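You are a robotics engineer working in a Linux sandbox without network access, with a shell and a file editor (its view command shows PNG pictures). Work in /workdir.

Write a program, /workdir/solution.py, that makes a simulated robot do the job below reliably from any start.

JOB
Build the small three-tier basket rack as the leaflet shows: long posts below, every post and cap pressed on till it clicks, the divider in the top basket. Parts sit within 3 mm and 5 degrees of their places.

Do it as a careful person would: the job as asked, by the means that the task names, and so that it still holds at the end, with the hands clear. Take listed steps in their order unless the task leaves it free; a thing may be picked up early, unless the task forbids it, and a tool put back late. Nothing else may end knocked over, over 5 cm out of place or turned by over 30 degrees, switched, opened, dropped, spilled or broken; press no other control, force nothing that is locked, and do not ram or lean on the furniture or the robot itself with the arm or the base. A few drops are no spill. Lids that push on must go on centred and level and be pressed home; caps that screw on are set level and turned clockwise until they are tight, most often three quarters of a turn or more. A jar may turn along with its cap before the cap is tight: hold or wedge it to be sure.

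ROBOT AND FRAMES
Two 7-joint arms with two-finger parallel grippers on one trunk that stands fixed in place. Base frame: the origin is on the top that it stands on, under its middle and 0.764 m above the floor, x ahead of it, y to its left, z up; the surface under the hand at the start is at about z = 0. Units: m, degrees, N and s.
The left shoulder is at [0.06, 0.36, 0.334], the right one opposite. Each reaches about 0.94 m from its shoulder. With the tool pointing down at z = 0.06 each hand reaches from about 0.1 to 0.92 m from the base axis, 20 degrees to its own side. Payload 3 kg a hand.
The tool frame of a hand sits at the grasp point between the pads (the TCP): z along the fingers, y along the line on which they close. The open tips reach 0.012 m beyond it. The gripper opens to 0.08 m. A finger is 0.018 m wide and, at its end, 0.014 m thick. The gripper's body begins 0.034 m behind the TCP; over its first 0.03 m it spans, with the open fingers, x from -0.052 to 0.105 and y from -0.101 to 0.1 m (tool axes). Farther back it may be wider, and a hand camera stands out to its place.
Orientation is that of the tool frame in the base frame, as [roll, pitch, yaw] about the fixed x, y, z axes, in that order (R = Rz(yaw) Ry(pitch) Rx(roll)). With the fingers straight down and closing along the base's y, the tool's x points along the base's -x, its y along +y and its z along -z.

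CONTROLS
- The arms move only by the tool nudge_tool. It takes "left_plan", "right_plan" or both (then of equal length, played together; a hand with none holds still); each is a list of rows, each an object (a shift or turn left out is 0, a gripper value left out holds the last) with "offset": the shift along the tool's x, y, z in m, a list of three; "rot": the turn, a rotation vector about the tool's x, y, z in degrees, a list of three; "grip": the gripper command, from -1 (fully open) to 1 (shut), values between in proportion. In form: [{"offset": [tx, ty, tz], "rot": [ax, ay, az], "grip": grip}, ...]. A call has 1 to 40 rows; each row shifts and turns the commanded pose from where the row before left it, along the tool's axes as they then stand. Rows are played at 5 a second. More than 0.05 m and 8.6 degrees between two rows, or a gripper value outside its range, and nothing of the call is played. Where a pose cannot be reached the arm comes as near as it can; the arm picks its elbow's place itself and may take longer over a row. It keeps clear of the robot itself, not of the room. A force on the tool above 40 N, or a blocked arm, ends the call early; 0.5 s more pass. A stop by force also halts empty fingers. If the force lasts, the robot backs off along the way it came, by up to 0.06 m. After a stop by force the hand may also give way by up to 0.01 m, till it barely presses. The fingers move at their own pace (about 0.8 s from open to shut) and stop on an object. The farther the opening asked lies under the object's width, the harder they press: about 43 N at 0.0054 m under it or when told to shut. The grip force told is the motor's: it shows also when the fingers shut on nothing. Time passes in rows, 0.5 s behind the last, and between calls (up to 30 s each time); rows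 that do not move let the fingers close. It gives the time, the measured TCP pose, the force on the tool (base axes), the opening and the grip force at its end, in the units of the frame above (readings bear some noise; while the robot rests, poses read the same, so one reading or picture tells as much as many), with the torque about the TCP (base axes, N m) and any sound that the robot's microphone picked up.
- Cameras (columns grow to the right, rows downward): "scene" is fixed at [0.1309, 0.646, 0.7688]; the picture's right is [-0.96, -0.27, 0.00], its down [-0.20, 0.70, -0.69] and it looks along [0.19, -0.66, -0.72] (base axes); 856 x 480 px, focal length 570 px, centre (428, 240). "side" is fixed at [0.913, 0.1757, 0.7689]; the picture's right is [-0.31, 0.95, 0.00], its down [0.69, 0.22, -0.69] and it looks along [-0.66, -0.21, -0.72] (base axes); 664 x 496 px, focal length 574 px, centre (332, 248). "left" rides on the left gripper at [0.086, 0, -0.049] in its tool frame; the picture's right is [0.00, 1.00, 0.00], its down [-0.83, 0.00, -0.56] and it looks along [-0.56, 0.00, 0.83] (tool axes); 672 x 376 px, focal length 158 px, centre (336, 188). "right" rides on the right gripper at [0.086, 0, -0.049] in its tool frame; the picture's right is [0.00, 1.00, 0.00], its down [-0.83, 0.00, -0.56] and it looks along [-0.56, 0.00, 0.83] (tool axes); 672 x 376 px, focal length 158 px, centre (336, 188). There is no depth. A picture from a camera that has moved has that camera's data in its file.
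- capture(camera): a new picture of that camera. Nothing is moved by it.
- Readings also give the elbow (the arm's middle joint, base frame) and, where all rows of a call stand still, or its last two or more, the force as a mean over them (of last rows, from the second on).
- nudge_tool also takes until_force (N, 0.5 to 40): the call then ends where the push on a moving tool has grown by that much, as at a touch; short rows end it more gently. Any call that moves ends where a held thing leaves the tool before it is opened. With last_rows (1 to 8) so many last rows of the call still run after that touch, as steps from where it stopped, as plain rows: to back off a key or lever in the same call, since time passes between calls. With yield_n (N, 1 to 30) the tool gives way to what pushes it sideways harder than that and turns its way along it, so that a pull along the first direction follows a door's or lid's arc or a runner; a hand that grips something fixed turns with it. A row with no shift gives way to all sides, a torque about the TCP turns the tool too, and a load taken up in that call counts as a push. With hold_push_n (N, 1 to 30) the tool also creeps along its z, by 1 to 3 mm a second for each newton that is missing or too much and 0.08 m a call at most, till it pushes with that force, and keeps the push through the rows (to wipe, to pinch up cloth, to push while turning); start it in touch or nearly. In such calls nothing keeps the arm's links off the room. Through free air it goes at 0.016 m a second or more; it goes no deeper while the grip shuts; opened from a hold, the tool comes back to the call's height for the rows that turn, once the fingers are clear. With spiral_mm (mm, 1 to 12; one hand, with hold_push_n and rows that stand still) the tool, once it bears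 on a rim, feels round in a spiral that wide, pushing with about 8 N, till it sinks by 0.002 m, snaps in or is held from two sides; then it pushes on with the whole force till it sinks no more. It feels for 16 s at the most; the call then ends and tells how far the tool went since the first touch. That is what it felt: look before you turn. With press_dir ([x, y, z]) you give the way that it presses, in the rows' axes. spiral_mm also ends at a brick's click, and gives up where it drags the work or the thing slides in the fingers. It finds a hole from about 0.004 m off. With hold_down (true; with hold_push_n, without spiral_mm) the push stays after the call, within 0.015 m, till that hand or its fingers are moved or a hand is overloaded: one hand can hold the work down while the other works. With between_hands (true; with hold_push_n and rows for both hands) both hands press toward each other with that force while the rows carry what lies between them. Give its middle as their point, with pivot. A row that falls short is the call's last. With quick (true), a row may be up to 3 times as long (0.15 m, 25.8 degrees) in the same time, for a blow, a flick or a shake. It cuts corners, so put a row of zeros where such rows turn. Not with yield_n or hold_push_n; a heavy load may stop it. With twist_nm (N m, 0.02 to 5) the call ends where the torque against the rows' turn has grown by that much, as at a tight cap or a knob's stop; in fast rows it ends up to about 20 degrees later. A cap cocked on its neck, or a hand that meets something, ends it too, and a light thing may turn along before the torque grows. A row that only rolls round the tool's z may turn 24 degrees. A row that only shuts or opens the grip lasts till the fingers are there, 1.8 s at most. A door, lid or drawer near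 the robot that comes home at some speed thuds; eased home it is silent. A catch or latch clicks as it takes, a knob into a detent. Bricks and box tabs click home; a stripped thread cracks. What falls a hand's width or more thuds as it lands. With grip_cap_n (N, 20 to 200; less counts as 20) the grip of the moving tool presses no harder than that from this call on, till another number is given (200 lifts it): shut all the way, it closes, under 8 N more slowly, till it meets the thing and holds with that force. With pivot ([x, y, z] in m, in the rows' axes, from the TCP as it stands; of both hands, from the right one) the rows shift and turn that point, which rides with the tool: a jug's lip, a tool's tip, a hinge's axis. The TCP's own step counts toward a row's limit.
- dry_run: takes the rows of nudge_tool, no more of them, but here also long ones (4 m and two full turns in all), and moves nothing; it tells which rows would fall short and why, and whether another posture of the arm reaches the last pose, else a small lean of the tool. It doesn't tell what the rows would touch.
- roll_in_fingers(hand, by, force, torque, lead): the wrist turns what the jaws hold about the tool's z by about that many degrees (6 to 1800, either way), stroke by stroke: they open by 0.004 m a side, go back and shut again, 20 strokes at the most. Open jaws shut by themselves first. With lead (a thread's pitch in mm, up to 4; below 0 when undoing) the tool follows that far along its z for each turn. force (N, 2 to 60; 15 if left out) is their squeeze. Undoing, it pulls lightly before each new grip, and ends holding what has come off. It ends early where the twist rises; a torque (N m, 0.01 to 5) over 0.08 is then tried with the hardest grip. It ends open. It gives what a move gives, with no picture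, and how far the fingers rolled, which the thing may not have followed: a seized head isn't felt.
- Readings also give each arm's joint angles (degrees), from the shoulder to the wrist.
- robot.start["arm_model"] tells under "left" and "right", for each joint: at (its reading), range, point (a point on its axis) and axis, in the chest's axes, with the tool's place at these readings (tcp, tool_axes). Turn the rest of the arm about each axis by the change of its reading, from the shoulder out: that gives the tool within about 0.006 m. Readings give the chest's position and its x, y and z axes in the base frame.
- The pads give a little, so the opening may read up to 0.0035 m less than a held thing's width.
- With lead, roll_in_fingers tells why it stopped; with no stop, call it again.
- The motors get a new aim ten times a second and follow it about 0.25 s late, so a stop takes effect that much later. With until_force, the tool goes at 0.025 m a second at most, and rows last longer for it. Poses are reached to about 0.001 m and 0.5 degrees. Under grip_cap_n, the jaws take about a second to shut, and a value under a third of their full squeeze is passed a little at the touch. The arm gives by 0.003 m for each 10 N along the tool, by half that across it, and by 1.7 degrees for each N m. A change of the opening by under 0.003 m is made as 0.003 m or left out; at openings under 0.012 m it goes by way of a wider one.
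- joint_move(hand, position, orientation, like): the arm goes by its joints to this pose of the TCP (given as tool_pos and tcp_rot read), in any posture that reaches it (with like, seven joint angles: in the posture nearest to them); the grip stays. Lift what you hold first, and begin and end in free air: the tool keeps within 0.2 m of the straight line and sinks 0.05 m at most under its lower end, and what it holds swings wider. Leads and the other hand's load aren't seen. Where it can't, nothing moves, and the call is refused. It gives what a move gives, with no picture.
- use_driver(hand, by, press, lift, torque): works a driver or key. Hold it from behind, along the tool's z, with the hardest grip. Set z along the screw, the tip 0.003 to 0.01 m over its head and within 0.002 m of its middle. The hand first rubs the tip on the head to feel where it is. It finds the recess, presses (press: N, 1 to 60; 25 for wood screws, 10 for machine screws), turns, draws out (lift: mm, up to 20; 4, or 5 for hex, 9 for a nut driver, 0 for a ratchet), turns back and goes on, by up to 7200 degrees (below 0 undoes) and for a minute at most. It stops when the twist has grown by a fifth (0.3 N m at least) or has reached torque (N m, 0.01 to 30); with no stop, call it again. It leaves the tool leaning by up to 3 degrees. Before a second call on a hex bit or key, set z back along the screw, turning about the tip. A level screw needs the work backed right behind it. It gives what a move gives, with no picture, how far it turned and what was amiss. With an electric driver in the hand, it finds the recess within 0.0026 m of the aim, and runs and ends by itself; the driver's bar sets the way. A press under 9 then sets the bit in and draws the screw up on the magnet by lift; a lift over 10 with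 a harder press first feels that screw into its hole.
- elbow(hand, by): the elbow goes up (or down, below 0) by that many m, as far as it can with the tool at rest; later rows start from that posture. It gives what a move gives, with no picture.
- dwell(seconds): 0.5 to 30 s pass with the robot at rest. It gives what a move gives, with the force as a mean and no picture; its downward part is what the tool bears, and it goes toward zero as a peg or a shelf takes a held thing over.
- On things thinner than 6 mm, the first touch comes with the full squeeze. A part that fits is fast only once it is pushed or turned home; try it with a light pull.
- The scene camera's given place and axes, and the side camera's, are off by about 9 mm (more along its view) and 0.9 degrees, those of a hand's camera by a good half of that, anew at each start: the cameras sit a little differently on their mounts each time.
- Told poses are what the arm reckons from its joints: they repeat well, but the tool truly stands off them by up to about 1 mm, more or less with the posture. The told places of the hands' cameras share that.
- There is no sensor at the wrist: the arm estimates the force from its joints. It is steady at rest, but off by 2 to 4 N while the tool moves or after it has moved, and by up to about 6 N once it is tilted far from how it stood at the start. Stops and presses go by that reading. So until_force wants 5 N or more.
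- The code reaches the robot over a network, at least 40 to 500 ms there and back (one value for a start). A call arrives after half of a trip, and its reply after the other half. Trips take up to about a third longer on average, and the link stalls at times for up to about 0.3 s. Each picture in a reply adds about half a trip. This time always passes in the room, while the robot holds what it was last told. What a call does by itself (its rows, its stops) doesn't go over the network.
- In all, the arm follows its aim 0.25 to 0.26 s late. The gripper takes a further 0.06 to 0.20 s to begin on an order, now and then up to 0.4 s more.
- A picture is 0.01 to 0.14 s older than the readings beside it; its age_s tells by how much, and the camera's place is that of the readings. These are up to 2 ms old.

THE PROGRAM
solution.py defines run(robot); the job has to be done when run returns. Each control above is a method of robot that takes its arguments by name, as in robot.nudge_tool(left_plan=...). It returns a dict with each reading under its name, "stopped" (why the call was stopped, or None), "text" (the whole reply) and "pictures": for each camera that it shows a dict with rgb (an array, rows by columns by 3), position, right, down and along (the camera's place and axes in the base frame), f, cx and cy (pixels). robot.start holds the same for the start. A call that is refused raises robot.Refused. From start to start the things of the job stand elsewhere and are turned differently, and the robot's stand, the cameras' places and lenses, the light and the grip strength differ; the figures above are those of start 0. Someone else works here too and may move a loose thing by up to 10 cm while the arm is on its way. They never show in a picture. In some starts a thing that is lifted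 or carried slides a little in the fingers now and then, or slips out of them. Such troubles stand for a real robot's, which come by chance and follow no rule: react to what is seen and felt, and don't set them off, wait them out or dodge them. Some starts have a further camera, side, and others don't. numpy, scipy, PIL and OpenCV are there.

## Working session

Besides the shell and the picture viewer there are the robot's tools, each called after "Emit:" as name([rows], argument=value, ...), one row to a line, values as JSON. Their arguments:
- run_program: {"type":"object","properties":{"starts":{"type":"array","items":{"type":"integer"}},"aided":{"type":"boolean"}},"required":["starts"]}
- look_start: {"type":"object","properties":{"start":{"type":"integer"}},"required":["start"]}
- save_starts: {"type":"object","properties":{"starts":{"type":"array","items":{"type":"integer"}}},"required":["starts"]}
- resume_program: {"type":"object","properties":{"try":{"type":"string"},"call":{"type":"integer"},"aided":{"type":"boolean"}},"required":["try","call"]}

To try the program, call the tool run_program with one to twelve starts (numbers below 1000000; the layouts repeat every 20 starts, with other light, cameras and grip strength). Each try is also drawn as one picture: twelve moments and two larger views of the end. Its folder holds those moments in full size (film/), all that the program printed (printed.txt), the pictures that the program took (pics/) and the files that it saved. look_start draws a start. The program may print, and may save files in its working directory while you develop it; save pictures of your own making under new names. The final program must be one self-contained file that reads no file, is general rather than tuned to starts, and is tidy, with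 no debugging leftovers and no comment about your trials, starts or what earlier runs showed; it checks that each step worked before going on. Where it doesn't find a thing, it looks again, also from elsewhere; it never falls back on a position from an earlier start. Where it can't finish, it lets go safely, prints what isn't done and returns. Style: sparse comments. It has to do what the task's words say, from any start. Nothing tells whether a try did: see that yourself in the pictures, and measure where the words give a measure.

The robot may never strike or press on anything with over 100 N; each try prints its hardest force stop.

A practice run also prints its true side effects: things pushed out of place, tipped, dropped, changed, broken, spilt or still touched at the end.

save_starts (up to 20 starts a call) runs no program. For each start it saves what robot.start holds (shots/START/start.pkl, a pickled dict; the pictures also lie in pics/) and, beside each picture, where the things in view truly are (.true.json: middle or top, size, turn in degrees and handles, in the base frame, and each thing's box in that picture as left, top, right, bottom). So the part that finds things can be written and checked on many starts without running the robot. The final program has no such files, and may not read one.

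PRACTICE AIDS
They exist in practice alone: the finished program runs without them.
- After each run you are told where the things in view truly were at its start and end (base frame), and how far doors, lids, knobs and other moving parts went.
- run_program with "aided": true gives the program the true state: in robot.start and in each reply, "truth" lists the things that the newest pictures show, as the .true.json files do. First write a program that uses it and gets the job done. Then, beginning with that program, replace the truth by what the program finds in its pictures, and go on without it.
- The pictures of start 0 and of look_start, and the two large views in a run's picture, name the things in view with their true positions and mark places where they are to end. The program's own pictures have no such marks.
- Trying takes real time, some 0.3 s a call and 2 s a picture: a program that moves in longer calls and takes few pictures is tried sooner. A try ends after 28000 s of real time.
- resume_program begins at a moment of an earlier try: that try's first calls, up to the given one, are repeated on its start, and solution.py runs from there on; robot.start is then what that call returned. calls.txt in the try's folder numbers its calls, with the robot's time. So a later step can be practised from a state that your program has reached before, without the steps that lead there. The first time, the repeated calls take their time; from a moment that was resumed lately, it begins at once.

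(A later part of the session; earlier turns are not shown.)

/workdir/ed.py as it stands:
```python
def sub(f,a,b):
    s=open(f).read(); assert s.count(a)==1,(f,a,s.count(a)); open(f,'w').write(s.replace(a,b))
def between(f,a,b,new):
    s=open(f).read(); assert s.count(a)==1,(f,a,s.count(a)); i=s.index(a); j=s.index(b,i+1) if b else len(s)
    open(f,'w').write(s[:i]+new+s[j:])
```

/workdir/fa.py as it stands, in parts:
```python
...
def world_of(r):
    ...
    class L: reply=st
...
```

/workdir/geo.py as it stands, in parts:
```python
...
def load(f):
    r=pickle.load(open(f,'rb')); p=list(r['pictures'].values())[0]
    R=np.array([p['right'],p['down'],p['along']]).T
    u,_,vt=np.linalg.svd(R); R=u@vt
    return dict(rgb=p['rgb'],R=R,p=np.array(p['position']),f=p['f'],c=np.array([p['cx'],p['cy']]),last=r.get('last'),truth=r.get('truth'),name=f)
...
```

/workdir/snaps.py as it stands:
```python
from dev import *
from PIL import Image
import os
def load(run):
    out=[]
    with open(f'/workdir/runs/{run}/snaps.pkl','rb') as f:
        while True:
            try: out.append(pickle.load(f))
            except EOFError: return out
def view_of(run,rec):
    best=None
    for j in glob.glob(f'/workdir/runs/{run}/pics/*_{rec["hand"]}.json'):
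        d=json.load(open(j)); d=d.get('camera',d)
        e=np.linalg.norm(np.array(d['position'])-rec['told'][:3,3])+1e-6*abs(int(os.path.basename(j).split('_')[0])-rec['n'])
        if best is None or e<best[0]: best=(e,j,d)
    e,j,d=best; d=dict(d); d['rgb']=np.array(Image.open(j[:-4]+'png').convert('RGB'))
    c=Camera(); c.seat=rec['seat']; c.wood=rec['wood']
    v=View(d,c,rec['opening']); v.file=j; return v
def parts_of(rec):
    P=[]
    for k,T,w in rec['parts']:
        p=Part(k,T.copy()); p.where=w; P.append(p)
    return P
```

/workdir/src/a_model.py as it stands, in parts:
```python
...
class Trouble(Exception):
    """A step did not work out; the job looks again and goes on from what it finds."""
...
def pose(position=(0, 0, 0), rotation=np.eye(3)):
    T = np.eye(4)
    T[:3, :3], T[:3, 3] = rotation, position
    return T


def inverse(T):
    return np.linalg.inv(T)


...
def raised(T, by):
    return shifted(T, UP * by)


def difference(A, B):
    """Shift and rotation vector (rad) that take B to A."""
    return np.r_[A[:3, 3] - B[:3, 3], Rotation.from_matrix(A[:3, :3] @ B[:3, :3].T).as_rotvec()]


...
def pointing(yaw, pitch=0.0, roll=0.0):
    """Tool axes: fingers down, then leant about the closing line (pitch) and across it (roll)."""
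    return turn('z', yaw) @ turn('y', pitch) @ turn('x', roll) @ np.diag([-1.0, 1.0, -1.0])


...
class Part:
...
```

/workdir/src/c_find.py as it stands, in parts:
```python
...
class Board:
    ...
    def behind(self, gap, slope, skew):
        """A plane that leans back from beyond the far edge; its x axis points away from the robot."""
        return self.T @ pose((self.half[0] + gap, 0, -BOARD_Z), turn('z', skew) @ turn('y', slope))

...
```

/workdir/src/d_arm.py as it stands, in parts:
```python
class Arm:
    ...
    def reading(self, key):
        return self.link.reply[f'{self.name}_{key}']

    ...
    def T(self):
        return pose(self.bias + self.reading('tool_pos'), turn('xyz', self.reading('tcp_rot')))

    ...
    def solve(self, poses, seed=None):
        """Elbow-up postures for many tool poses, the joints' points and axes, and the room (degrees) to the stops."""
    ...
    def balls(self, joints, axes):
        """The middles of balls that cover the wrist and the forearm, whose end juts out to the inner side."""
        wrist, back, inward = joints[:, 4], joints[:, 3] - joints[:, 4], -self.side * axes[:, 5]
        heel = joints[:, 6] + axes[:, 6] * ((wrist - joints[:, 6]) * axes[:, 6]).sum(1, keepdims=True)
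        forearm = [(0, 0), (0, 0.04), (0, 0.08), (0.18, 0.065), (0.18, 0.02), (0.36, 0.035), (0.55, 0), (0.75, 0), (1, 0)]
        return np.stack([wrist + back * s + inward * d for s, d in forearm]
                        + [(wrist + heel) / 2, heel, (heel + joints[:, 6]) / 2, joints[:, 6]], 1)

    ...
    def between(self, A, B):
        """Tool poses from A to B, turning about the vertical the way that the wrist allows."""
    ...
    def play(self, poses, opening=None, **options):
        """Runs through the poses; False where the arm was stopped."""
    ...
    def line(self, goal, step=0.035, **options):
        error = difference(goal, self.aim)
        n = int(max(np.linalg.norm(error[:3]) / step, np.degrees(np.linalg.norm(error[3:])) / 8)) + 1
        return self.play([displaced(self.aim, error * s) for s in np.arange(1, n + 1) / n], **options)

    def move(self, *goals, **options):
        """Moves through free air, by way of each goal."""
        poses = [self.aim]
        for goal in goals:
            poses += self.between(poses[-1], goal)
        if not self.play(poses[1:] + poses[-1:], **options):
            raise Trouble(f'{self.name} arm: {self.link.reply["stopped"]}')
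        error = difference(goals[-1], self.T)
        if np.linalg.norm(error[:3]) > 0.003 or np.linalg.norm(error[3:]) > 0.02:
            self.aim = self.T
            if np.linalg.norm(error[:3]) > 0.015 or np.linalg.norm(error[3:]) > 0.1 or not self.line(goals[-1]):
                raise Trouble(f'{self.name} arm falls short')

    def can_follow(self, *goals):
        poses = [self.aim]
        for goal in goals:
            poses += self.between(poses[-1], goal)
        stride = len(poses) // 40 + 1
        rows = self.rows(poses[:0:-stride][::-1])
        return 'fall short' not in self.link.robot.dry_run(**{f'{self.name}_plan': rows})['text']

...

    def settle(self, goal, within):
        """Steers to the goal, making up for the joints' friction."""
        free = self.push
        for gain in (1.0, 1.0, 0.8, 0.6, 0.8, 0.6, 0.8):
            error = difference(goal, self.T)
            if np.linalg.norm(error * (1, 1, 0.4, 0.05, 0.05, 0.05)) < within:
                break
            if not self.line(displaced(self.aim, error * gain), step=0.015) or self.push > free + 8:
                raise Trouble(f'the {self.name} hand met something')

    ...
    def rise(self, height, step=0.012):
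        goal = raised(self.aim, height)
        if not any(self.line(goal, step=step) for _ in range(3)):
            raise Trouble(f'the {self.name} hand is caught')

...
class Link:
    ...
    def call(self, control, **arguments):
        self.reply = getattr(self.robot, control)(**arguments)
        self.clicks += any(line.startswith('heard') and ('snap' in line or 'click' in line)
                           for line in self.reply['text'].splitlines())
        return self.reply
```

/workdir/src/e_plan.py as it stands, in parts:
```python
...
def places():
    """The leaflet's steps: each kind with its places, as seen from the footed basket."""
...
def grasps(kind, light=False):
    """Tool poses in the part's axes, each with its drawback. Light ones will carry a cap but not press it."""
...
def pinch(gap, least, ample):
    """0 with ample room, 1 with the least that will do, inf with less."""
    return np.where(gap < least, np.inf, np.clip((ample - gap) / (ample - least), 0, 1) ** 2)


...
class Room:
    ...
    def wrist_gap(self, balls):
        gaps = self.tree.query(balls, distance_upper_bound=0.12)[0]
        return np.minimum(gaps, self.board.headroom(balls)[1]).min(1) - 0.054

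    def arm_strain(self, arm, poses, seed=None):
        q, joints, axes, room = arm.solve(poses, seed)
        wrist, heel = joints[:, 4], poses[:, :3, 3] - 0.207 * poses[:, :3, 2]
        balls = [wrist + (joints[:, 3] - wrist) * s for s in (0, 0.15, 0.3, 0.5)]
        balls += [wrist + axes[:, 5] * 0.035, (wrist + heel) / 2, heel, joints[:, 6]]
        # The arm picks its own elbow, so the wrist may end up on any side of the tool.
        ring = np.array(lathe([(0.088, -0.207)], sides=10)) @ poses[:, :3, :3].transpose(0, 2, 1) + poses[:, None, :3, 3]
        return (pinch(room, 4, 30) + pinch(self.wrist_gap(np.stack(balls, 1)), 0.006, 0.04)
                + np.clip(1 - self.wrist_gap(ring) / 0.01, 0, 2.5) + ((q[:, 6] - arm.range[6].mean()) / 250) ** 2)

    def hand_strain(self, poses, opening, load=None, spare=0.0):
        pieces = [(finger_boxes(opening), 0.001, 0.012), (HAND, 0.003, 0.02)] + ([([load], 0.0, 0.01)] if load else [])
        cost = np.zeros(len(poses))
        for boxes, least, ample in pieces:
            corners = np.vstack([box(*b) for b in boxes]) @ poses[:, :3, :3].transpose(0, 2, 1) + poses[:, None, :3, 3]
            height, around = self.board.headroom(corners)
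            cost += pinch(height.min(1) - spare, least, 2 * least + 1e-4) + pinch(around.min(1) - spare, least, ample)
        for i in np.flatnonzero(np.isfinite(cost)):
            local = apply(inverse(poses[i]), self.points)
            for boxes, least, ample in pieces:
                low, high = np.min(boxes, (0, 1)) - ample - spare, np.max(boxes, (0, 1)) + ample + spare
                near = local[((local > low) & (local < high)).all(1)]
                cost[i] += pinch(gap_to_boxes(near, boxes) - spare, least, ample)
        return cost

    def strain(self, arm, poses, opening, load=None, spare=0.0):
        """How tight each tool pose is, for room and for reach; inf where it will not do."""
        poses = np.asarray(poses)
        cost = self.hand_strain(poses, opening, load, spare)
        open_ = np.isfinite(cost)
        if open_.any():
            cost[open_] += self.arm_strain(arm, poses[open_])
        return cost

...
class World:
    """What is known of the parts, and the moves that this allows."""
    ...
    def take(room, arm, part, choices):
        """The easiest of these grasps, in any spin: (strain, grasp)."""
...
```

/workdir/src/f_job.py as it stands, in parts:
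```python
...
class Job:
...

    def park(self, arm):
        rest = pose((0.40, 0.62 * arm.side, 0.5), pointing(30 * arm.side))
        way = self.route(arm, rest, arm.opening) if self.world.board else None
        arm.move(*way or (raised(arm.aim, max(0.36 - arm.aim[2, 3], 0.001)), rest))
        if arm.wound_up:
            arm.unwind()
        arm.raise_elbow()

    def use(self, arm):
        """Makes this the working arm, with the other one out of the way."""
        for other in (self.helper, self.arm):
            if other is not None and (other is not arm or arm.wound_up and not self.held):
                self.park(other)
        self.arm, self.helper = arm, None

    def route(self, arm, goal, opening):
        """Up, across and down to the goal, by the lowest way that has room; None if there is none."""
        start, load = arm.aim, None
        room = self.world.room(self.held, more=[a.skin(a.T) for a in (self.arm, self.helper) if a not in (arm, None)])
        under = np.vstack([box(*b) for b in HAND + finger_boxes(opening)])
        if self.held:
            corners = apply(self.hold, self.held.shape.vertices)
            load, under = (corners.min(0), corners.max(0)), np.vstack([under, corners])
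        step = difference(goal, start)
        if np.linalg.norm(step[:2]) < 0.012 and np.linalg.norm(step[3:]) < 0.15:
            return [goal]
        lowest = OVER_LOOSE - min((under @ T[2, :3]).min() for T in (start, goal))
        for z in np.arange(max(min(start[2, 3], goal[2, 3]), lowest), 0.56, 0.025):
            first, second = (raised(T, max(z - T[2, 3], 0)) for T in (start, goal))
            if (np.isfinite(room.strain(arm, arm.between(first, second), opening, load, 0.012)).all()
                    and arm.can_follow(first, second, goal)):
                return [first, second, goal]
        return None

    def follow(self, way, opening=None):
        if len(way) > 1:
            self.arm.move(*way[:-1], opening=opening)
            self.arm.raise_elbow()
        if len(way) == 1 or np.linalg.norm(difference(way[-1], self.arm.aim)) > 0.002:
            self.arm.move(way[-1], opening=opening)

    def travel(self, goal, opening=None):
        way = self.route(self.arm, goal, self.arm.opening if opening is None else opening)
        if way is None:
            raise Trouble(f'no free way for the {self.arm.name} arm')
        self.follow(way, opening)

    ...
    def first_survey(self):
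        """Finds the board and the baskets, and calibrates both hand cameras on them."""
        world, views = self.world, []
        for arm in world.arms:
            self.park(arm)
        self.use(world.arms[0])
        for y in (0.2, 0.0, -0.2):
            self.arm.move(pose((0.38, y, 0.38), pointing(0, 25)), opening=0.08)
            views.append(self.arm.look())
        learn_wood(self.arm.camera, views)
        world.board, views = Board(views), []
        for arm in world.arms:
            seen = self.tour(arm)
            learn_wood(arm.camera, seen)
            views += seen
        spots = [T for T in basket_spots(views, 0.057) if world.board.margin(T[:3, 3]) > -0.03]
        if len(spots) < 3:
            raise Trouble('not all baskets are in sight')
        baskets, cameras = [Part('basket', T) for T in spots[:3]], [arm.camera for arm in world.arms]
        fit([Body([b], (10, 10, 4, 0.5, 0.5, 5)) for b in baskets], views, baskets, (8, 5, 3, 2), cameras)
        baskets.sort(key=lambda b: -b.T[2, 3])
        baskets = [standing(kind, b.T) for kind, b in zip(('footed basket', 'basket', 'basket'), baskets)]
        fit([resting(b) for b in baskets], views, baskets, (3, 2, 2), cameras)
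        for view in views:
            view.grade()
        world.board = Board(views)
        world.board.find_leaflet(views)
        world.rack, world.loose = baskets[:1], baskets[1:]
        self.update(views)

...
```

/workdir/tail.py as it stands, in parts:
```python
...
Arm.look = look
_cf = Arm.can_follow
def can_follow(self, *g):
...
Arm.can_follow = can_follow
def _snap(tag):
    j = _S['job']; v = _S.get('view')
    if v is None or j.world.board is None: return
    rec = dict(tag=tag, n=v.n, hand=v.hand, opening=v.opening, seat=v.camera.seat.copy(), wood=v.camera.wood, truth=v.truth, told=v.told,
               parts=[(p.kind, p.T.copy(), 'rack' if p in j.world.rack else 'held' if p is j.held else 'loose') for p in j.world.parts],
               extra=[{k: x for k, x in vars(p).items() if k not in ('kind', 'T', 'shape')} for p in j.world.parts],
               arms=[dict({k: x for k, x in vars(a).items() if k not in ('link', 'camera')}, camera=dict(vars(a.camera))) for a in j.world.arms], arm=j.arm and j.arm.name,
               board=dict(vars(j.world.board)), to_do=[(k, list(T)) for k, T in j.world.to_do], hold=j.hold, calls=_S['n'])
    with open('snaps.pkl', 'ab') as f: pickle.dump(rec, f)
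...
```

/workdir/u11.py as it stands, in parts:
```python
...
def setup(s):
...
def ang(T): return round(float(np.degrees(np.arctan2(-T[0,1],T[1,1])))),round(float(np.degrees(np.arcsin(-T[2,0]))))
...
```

```bash
cd /workdir && python3 - <<'E'
from ed import *
between('src/d_arm.py','    def move(self, *goals','    def settle(self','''    def move(self, goal, **options):
        """Moves straight through free air."""
        if not self.play(self.between(self.aim, goal) + [goal], **options):
            raise Trouble(f'{self.name} arm: {self.link.reply["stopped"]}')
        error = difference(goal, self.T)
        if np.linalg.norm(error[:3]) > 0.003 or np.linalg.norm(error[3:]) > 0.02:
            self.aim = self.T
            if np.linalg.norm(error[:3]) > 0.015 or np.linalg.norm(error[3:]) > 0.1 or not self.line(goal):
                raise Trouble(f'the {self.name} arm falls short')

    def cross(self, goal, **options):
        """A long move, in stages; the elbow wanders on the way and is brought back after each."""
        poses = self.between(self.aim, goal)
        for stage in np.array_split(np.arange(len(poses)), len(poses) // 14 + 1):
            self.move(poses[stage[-1]], **options)
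            self.take_posture(self.solve([self.T])[0][0])

    def take_posture(self, joints):
        if abs(joints - self.joints).max() > 8:
            reply = self.link.call('joint_move', hand=self.name, position=list(self.reading('tool_pos')),
                                   orientation=list(self.reading('tcp_rot')), like=list(map(float, joints)))
            self.aim = self.T
            if reply['stopped']:
                raise Trouble(f'{self.name} arm: {reply["stopped"]}')

''')
sub('src/d_arm.py','''        if not any(self.line(goal, step=step) for _ in range(3)):
            raise Trouble(f'the {self.name} hand is caught')''','''        if not any(self.line(goal, step=step) for _ in range(3)):
            raise Trouble(f'the {self.name} hand is caught')''')

between('src/e_plan.py','    def arm_strain(self','    def hand_strain','''    def arm_strain(self, arm, poses, spare=0.0, seed=None):
        q, joints, axes, room = arm.solve(poses, seed)
        gap = self.wrist_gap(arm.balls(joints, axes)) - 2 * spare
        return pinch(room, 4, 30) + 2 * pinch(gap, 0.008, 0.045) + ((q[:, 6] - arm.range[6].mean()) / 250) ** 2

''')
sub('src/e_plan.py','self.arm_strain(arm, poses[open_])','self.arm_strain(arm, poses[open_], spare)')

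between('src/f_job.py','    def park(self, arm):','    def route(self','''    def park(self, arm):
        rest = pose((0.40, 0.62 * arm.side, 0.5), pointing(30 * arm.side))
        way = self.route(arm, rest, arm.opening) if self.world.board else None
        arm.move(way[0] if way else raised(arm.aim, max(0.36 - arm.aim[2, 3], 0.001)))
        arm.cross(rest)
        # With the shoulder square, the other hand can come closest to it.
        arm.take_posture(arm.solve([rest], arm.joints + arm.joints[0] * np.array([-1, 0, 1, 0, 0, 0, 0]))[0][0])

    def use(self, arm):
        """Makes this the working arm, with the other one out of the way."""
        for other in (self.helper, self.arm):
            if other not in (arm, None):
                self.park(other)
        self.arm, self.helper = arm, None

''')
sub('src/f_job.py','''            if (np.isfinite(room.strain(arm, arm.between(first, second), opening, load, 0.012)).all()
                    and arm.can_follow(first, second, goal)):
''','''            if np.isfinite(room.strain(arm, arm.between(first, second), opening, load, 0.012)).all():
''')
between('src/f_job.py','    def follow(self','    def travel','''    def follow(self, way, opening=None):
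        for goal, go in zip(way, (self.arm.move, self.arm.cross, self.arm.move)):
            if len(way) == 1 or np.linalg.norm(difference(goal, self.arm.aim)) > 0.002:
                go(goal, opening=opening)

''')
sub('src/f_job.py',"self.arm.move(pose((0.38, y, 0.38), pointing(0, 25)), opening=0.08)","self.arm.cross(pose((0.38, y, 0.38), pointing(0, 25)), opening=0.08)")
between('tail.py','_cf = Arm.can_follow','def _snap(tag)','')
E
cat > u15.py <<'E'
from u11 import *
for s in map(int,sys.argv[1:]):
    arms,P,F,b=setup(s); W=World(arms); W.board=b; D=[p for p in P if p.kind=='divider'][0]
    W.rack=[F]+[Part(k,F.T@T) for k,Ts in places() for T in Ts if k!='divider']; W.loose=[D]; W.to_do=places()[-1:]; out=[]
    for lf in ((0.008,26,0),(0.015,33,0)):
      b.leaflet=b.behind(*lf); room=W.room(D)
      for a in arms:
        c,g=W.take(room,a,D,grasps('divider')); T=D.T@g; q,J,A,_=a.solve([T])
        out.append(f'{a.name[0]} {c:.1f} {ang(T)} x{(T[0,3]-D.T[0,3])*1000:.0f} gap{room.wrist_gap(a.balls(J,A))[0]*1000:.0f}' if np.isfinite(c) else a.name[0]+' -')
    print(s,(D.T[:2,3]-F.T[:2,3]).round(3),' | '.join(out))
E
python3 u15.py 0 1 2 7 11 13 14 16 17 18 19
```

```text
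0 [ 0.14 -0.06] l 3.3 (0, -20) x30 gap16 | r 2.8 (0, -15) x30 gap21 | l 2.5 (0, -35) x0 gap20 | r 2.5 (0, -35) x0 gap20
1 [ 0.14 -0.06] l 3.3 (0, -20) x30 gap16 | r 2.8 (0, -15) x30 gap22 | l 2.6 (0, -35) x0 gap20 | r 2.5 (0, -35) x0 gap20
2 [ 0.14 -0.06] l 3.3 (-2, -20) x30 gap16 | r 2.8 (-2, -15) x30 gap21 | l 2.4 (-2, -35) x0 gap20 | r 2.4 (-2, -35) x0 gap20
7 [ 0.14 -0.06] l 3.4 (0, -20) x30 gap15 | r 2.7 (0, -15) x30 gap23 | l 2.5 (0, -35) x0 gap20 | r 2.4 (0, -35) x0 gap20
11 [ 0.14 -0.06] l 3.5 (0, -20) x30 gap14 | r 2.9 (0, -15) x30 gap21 | l 2.5 (0, -35) x0 gap20 | r 2.5 (0, -35) x0 gap20
13 [ 0.14 -0.06] l 3.3 (1, -20) x30 gap16 | r 2.7 (1, -15) x30 gap23 | l 2.5 (1, -35) x0 gap20 | r 2.4 (1, -35) x0 gap20
14 [ 0.14 -0.06] l 3.4 (0, -20) x30 gap15 | r 2.8 (0, -15) x30 gap21 | l 2.5 (0, -35) x0 gap20 | r 2.5 (0, -35) x0 gap20
16 [ 0.14 -0.06] l 3.5 (0, -20) x30 gap15 | r 2.8 (0, -15) x30 gap22 | l 2.5 (0, -35) x0 gap20 | r 2.4 (0, -35) x0 gap20
17 [ 0.14 -0.06] l 3.1 (-1, -20) x30 gap17 | r 2.6 (-1, -15) x30 gap23 | l 2.5 (-1, -35) x0 gap20 | r 2.4 (-1, -35) x0 gap20
18 [ 0.14 -0.06] l 3.3 (0, -20) x30 gap16 | r 2.9 (0, -15) x30 gap20 | l 2.5 (0, -35) x0 gap20 | r 2.5 (0, -35) x0 gap20
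19 [ 0.14 -0.06] l 3.3 (0, -20) x30 gap16 | r 2.8 (0, -15) x30 gap21 | l 2.5 (0, -35) x0 gap20 | r 2.5 (0, -35) x0 gap20
```

```bash
cd /workdir && python3 - <<'E'
from fa import *
for s in range(12):
    r=load(f'016_start{s}')[0]; w=world_of(r); b=w.board; L=inverse(b.T)@b.leaflet; F=inverse(b.T)@w.rack[0].T
    e=Rotation.from_matrix(L[:3,:3]).as_euler('xyz',degrees=True)
    at=lambda z: (L[0,3]+(z-L[2,3])*np.tan(np.radians(e[1]))-F[0,3])*1000
    print(s,'half',(b.half*1000).round(),'gap',round((L[0,3]-b.half[0])*1000),'slope,skew',e[1:].round(1),'base in board',(F[:2,3]*1000).round(),'x from base at z=.05,.12,.2',round(at(.05)),round(at(.12)),round(at(.2)))
E
python3 lg.py 016 5 | head -3 >/dev/null; grep -m2 "parts" runs/016_start5/log.txt | cut -c1-700; grep -m1 "parts" runs/016_start1/log.txt | cut -c1-800
```

```text
0 half [168. 377.] gap 28 slope,skew [30.  1.] base in board [-35.  -0.] x from base at z=.05,.12,.2 265 306 352
1 half [168. 379.] gap 34 slope,skew [31.  1.] base in board [-35.  -0.] x from base at z=.05,.12,.2 273 315 363
2 half [168. 379.] gap 40 slope,skew [30.  2.] base in board [-35.   1.] x from base at z=.05,.12,.2 277 318 364
3 half [168. 378.] gap 20 slope,skew [32.5 -1. ] base in board [-36.   0.] x from base at z=.05,.12,.2 261 306 357
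4 half [168. 377.] gap 20 slope,skew [31.5  0. ] base in board [-36.   1.] x from base at z=.05,.12,.2 260 303 352
5 half [170. 379.] gap 16 slope,skew [35.  1.] base in board [-35.  -1.] x from base at z=.05,.12,.2 262 311 367
6 half [168. 378.] gap 20 slope,skew [31.5  0. ] base in board [-35.  -0.] x from base at z=.05,.12,.2 259 302 351
7 half [168. 379.] gap 28 slope,skew [31.5  2. ] base in board [-35.  -1.] x from base at z=.05,.12,.2 267 310 359
8 half [167. 378.] gap 20 slope,skew [30. -2.] base in board [-35.   1.] x from base at z=.05,.12,.2 256 297 343
9 half [167. 378.] gap 18 slope,skew [28.5 -1. ] base in board [-35.   0.] x from base at z=.05,.12,.2 252 290 334
10 half [168. 378.] gap 16 slope,skew [34.  0.] base in board [-35.   1.] x from base at z=.05,.12,.2 259 306 360
11 half [168. 377.] gap 24 slope,skew [26. -0.] base in board [-35.   1.] x from base at z=.05,.12,.2 256 290 329
  parts [('basket', [410, -225, 32], 0), ('basket', [420, 283, 32], 0), ('divider', [450, -40, 35], 0), ('short post', [260, -245, 50], 0), ('cap', [425, 16, 20], 0), ('cap', [471, 21, 20], 0), ('cap', [441, -67, 20], 0), ('short post', [260, -295, 50], 0), ('short post', [259, -145, 50], 0), ('short post', [259, -195, 50], 0), ('long post', [257, 184, 60], 0)] missing ['long post', 'long post', 'long post', 'cap']
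  parts [('basket', [410, -228, 31], 0), ('basket', [418, 286, 32], 0), ('divider', [449, -40, 36], 0), ('short post', [258, -249, 50], 0), ('cap', [219, -240, 20], 0), ('cap', [472, 25, 20], 0), ('cap', [301, -220, 20], 0), ('short post', [258, -297, 50], 0), ('short post', [257, -146, 49], 0), ('short post', [257, -199, 50], 0), ('long post', [257, 238, 60], 0)] missing ['long post', 'long post', 'cap']
  parts [('basket', [398, -315, 33], 0), ('basket', [408, 190, 32], 0), ('long post', [258, 111, 60], 0), ('short post', [255, -218, 51], 0), ('divider', [451, -115, 36], 0), ('short post', [255, -268, 50], 0), ('long post', [258, 161, 60], 0), ('long post', [258, 211, 60], 0), ('cap', [422, 45, 21], 0), ('cap', [467, 57, 21], 0), ('cap', [481, -65, 21], 0), ('short post', [254, -318, 50], 0), ('long post', [258, 261, 60], 0), ('short post', [254, -368, 50], 0)] missing ['cap']
```

```bash
cd /workdir; ls; wc -l src/*.py tail.py; cat mk.sh; cat src/a_model.py
```

```text
__pycache__
base.py
c1.py
dev.py
e1.py
e2.py
ed.py
exp.py
fa.py
fb.py
geo.py
k0.npy
lg.py
mk.sh
mont.py
pics
res.py
runs
sh.sh
sh_.py
shots
sl.py
snaps.py
solution.py
src
start0
state.txt
summ.py
sv.py
t1.py
t2.py
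t3.py
t4.py
t4b.py
t5.py
t6.py
t7.py
t8.py
tail.py
u1.py
u10.py
u11.py
u12.py
u13.py
u14.py
u15.py
u2.py
u3.py
u4.py
u5.py
u6.py
u7.py
u8.py
u9.py
v
w1.py
w2.py
w3.py
wr.py
x0.npy
  196 src/a_model.py
  199 src/b_vision.py
  174 src/c_find.py
  202 src/d_arm.py
  254 src/e_plan.py
  363 src/f_job.py
   87 tail.py
 1475 total
#!/bin/sh
cd /workdir; cat src/*.py tail.py $@ > solution.py; python3 -m py_compile solution.py && echo built
"""Builds the three-tier basket rack: posts, baskets, caps and divider, guided by the hand cameras."""
from collections import Counter, namedtuple
from itertools import product

import cv2
import numpy as np
from scipy import ndimage
from scipy.spatial import ConvexHull, cKDTree
from scipy.spatial.transform import Rotation

# Sizes of the parts (m). A basket's origin is the middle of its rim's top, x along its length;
# the others have theirs in the middle of their foot.
BOARD_Z = 0.009
RIM = (0.100, 0.068)
MOUTH = (0.0914, 0.0595, 0.0324)
CORNERS = [(x, y) for x in (-0.087, 0.087) for y in (-0.055, 0.055)]
BASKET_HEIGHT, FOOTED_HEIGHT, BOSS, FLOOR = 0.046, 0.051, 0.012, 0.0025
WALL_SLOPE = 10.0
PEG, SPIGOT, PEG_RADIUS = 0.012, 0.024, 0.0048
LENGTH = {'long post': 0.102, 'short post': 0.082, 'cap': 0.022, 'divider': 0.052}
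RADIUS = {'long post': 0.008, 'short post': 0.008, 'cap': 0.0095}
ROUND = tuple(RADIUS)
KIT = {'footed basket': 1, 'basket': 2, 'long post': 4, 'short post': 4, 'cap': 4, 'divider': 1}
UP = np.array([0.0, 0.0, 1.0])


class Trouble(Exception):
    """A step did not work out; the job looks again and goes on from what it finds."""


def turn(axis, degrees):
    return Rotation.from_euler(axis, degrees, degrees=True).as_matrix()


def pose(position=(0, 0, 0), rotation=np.eye(3)):
    T = np.eye(4)
    T[:3, :3], T[:3, 3] = rotation, position
    return T


def inverse(T):
    return np.linalg.inv(T)


def apply(T, points):
    return np.asarray(points) @ T[:3, :3].T + T[:3, 3]


def shifted(T, by):
    return pose(T[:3, 3] + by, T[:3, :3])


def raised(T, by):
    return shifted(T, UP * by)


def difference(A, B):
    """Shift and rotation vector (rad) that take B to A."""
    return np.r_[A[:3, 3] - B[:3, 3], Rotation.from_matrix(A[:3, :3] @ B[:3, :3].T).as_rotvec()]


def displaced(T, step):
    return pose(T[:3, 3] + step[:3], Rotation.from_rotvec(step[3:]).as_matrix() @ T[:3, :3])


def lean(T):
    return np.degrees(np.arccos(np.clip(T[2, 2], -1, 1)))


def heading(T):
    return np.degrees(np.arctan2(T[1, 0], T[0, 0]))


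def unit(v):
    return v / (np.linalg.norm(v, axis=-1, keepdims=True) + 1e-12)


def pointing(yaw, pitch=0.0, roll=0.0):
    """Tool axes: fingers down, then leant about the closing line (pitch) and across it (roll)."""
    return turn('z', yaw) @ turn('y', pitch) @ turn('x', roll) @ np.diag([-1.0, 1.0, -1.0])


class Solid:
    """A convex piece: its faces, and points along its edges with the two faces that meet there."""

    def __init__(self, vertices, spacing=0.002):
        vertices = np.asarray(vertices, float)
        hull = ConvexHull(vertices)
        self.vertices = vertices[hull.vertices]
        self.faces = hull.equations[np.unique(hull.equations.round(5), axis=0, return_index=True)[1]]
        self.centre = (vertices.min(0) + vertices.max(0)) / 2
        self.radius = np.linalg.norm(vertices - self.centre, axis=1).max()
        rows = []
        for i, (corners, others) in enumerate(zip(hull.simplices, hull.neighbors)):
            for k, j in enumerate(others):
                first, second = hull.equations[i, :3], hull.equations[j, :3]
                if j > i and first @ second < 0.9999:
                    a, b = vertices[np.delete(corners, k)]
                    rows += [np.r_[p, step, first, second] for p, step in along(a, b, spacing)]
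        self.edges = np.array(rows).reshape(-1, 4, 3)

    def entry(self, eye, rays):
        """How far along each ray it is entered (in ray lengths); inf for a miss."""
        out = np.full(len(rays), np.inf)
        near = np.linalg.norm(np.cross(unit(rays), self.centre - eye), axis=1) < self.radius
        if near.any():
            rate = rays[near] @ self.faces[:, :3].T
            t = -(self.faces[:, :3] @ eye + self.faces[:, 3]) / np.where(abs(rate) < 1e-12, 1e-12, rate)
            enter, leave = np.where(rate < 0, t, 0).max(1), np.where(rate >= 0, t, np.inf).min(1)
            out[near] = np.where(enter < leave, enter, np.inf)
        return out


def along(a, b, spacing):
    n = int(np.ceil(np.linalg.norm(b - a) / spacing))
    return [(a + (b - a) * (i + 0.5) / n, (b - a) / n) for i in range(n)]


def lathe(profile, x=0.0, y=0.0, sides=32):
    angles = np.arange(sides) * 2 * np.pi / sides
    return [(x + r * np.cos(a), y + r * np.sin(a), z) for r, z in profile for a in angles]


def octagon(a, b, cut, z):
    half = [(a, b - cut), (a - cut, b), (cut - a, b), (-a, b - cut)]
    return [(s * x, s * y, z) for s in (1, -1) for x, y in half]


def box(low, high):
    return [(x, y, z) for x in (low[0], high[0]) for y in (low[1], high[1]) for z in (low[2], high[2])]


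def pin(z, top, x=0.0, y=0.0):
    return Solid(lathe([(PEG_RADIUS, z), (PEG_RADIUS, top - 0.0015), (PEG_RADIUS - 0.0012, top)], x, y))


class Shape:
    def __init__(self, kind):
        self.pink = 'basket' in kind
        self.creases = np.zeros((0, 3, 3))
        if self.pink:
            rim = [(0.0101, 0.0), (0.0126, -0.002), (0.0126, -0.0072)]
            self.solids = [Solid([p for c in CORNERS for p in lathe(rim, *c)], 0.003),
                           Solid(octagon(0.0945, 0.0622, 0.0338, -0.002)
                                 + octagon(0.0857, 0.0537, 0.027, -0.0454), 0.004)]
            if kind == 'footed basket':
                self.solids += [pin(0, PEG, *c) for c in CORNERS]
            mouth = np.array(octagon(*MOUTH, 0.0))
            self.creases = np.array([(*e, UP) for a, b in zip(mouth, np.roll(mouth, -1, 0))
                                     for e in along(a, b, 0.003)[1:-1]])
            self.height = FOOTED_HEIGHT if kind == 'footed basket' else BASKET_HEIGHT
        elif kind == 'cap':
            dome = [(RADIUS[kind] * np.cos(a), 0.0140 + 0.008 * np.sin(a)) for a in np.radians([0, 20, 40, 60, 80])]
            self.solids = [Solid(lathe([(RADIUS[kind], 0)] + dome, sides=24))]
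        elif kind == 'divider':
            self.solids = [Solid([(s * x, y, z) for x, z in outline for s in (-1, 1) for y in (-0.0015, 0.0015)])
                           for outline in ([(0.049, 0), (0.056, 0.040)], [(0.017, 0.040), (0.013, LENGTH[kind])])]
        else:
            shoulder = LENGTH[kind] - SPIGOT
            self.solids = [Solid(lathe([(RADIUS[kind], 0), (RADIUS[kind], shoulder)])), pin(shoulder, LENGTH[kind])]
            ring = np.array(lathe([(RADIUS[kind], shoulder)]))
            self.creases = np.stack([ring, np.cross(UP, ring) * np.pi / 16, unit(ring * (1, 1, 0))], 1)
        self.vertices = np.vstack([s.vertices for s in self.solids])
        skin = np.vstack([s.edges[:, 0] for s in self.solids] + [self.creases[:, 0], self.vertices])
        self.skin = skin[np.unique((skin / 0.004).round(), axis=0, return_index=True)[1]]


SHAPES = {kind: Shape(kind) for kind in KIT}


class Part:
    def __init__(self, kind, T):
        self.kind, self.shape, self.T = kind, SHAPES[kind], T
        self.clicked, self.cleared_at = False, None

    @property
    def middle(self):
        return apply(self.T, (self.shape.vertices.min(0) + self.shape.vertices.max(0)) / 2)

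    @property
    def span(self):
        z = apply(self.T, self.shape.vertices)[:, 2]
        return z.min(), z.max()


HAND = [((-0.020, -0.101, -0.060), (0.020, 0.101, -0.034)), ((-0.033, -0.104, -0.130), (0.033, 0.104, -0.058)),
        ((-0.053, -0.018, -0.086), (-0.025, 0.018, -0.043)), ((0.064, -0.022, -0.105), (0.114, 0.022, -0.046)),
        ((0.025, -0.008, -0.102), (0.070, 0.008, -0.068)), ((-0.045, -0.090, -0.160), (0.045, 0.045, -0.100))]


def finger_boxes(opening):
    h = opening / 2
    one = [((-0.0095, h, -0.007), (0.0095, h + 0.0145, 0.012)), ((-0.010, h + 0.009, -0.015), (0.010, h + 0.021, -0.007)),
           ((-0.011, h + 0.011, -0.036), (0.011, h + 0.027, -0.015))]
    return one + [((a[0], -b[1], a[2]), (b[0], -a[1], b[2])) for a, b in one]
```

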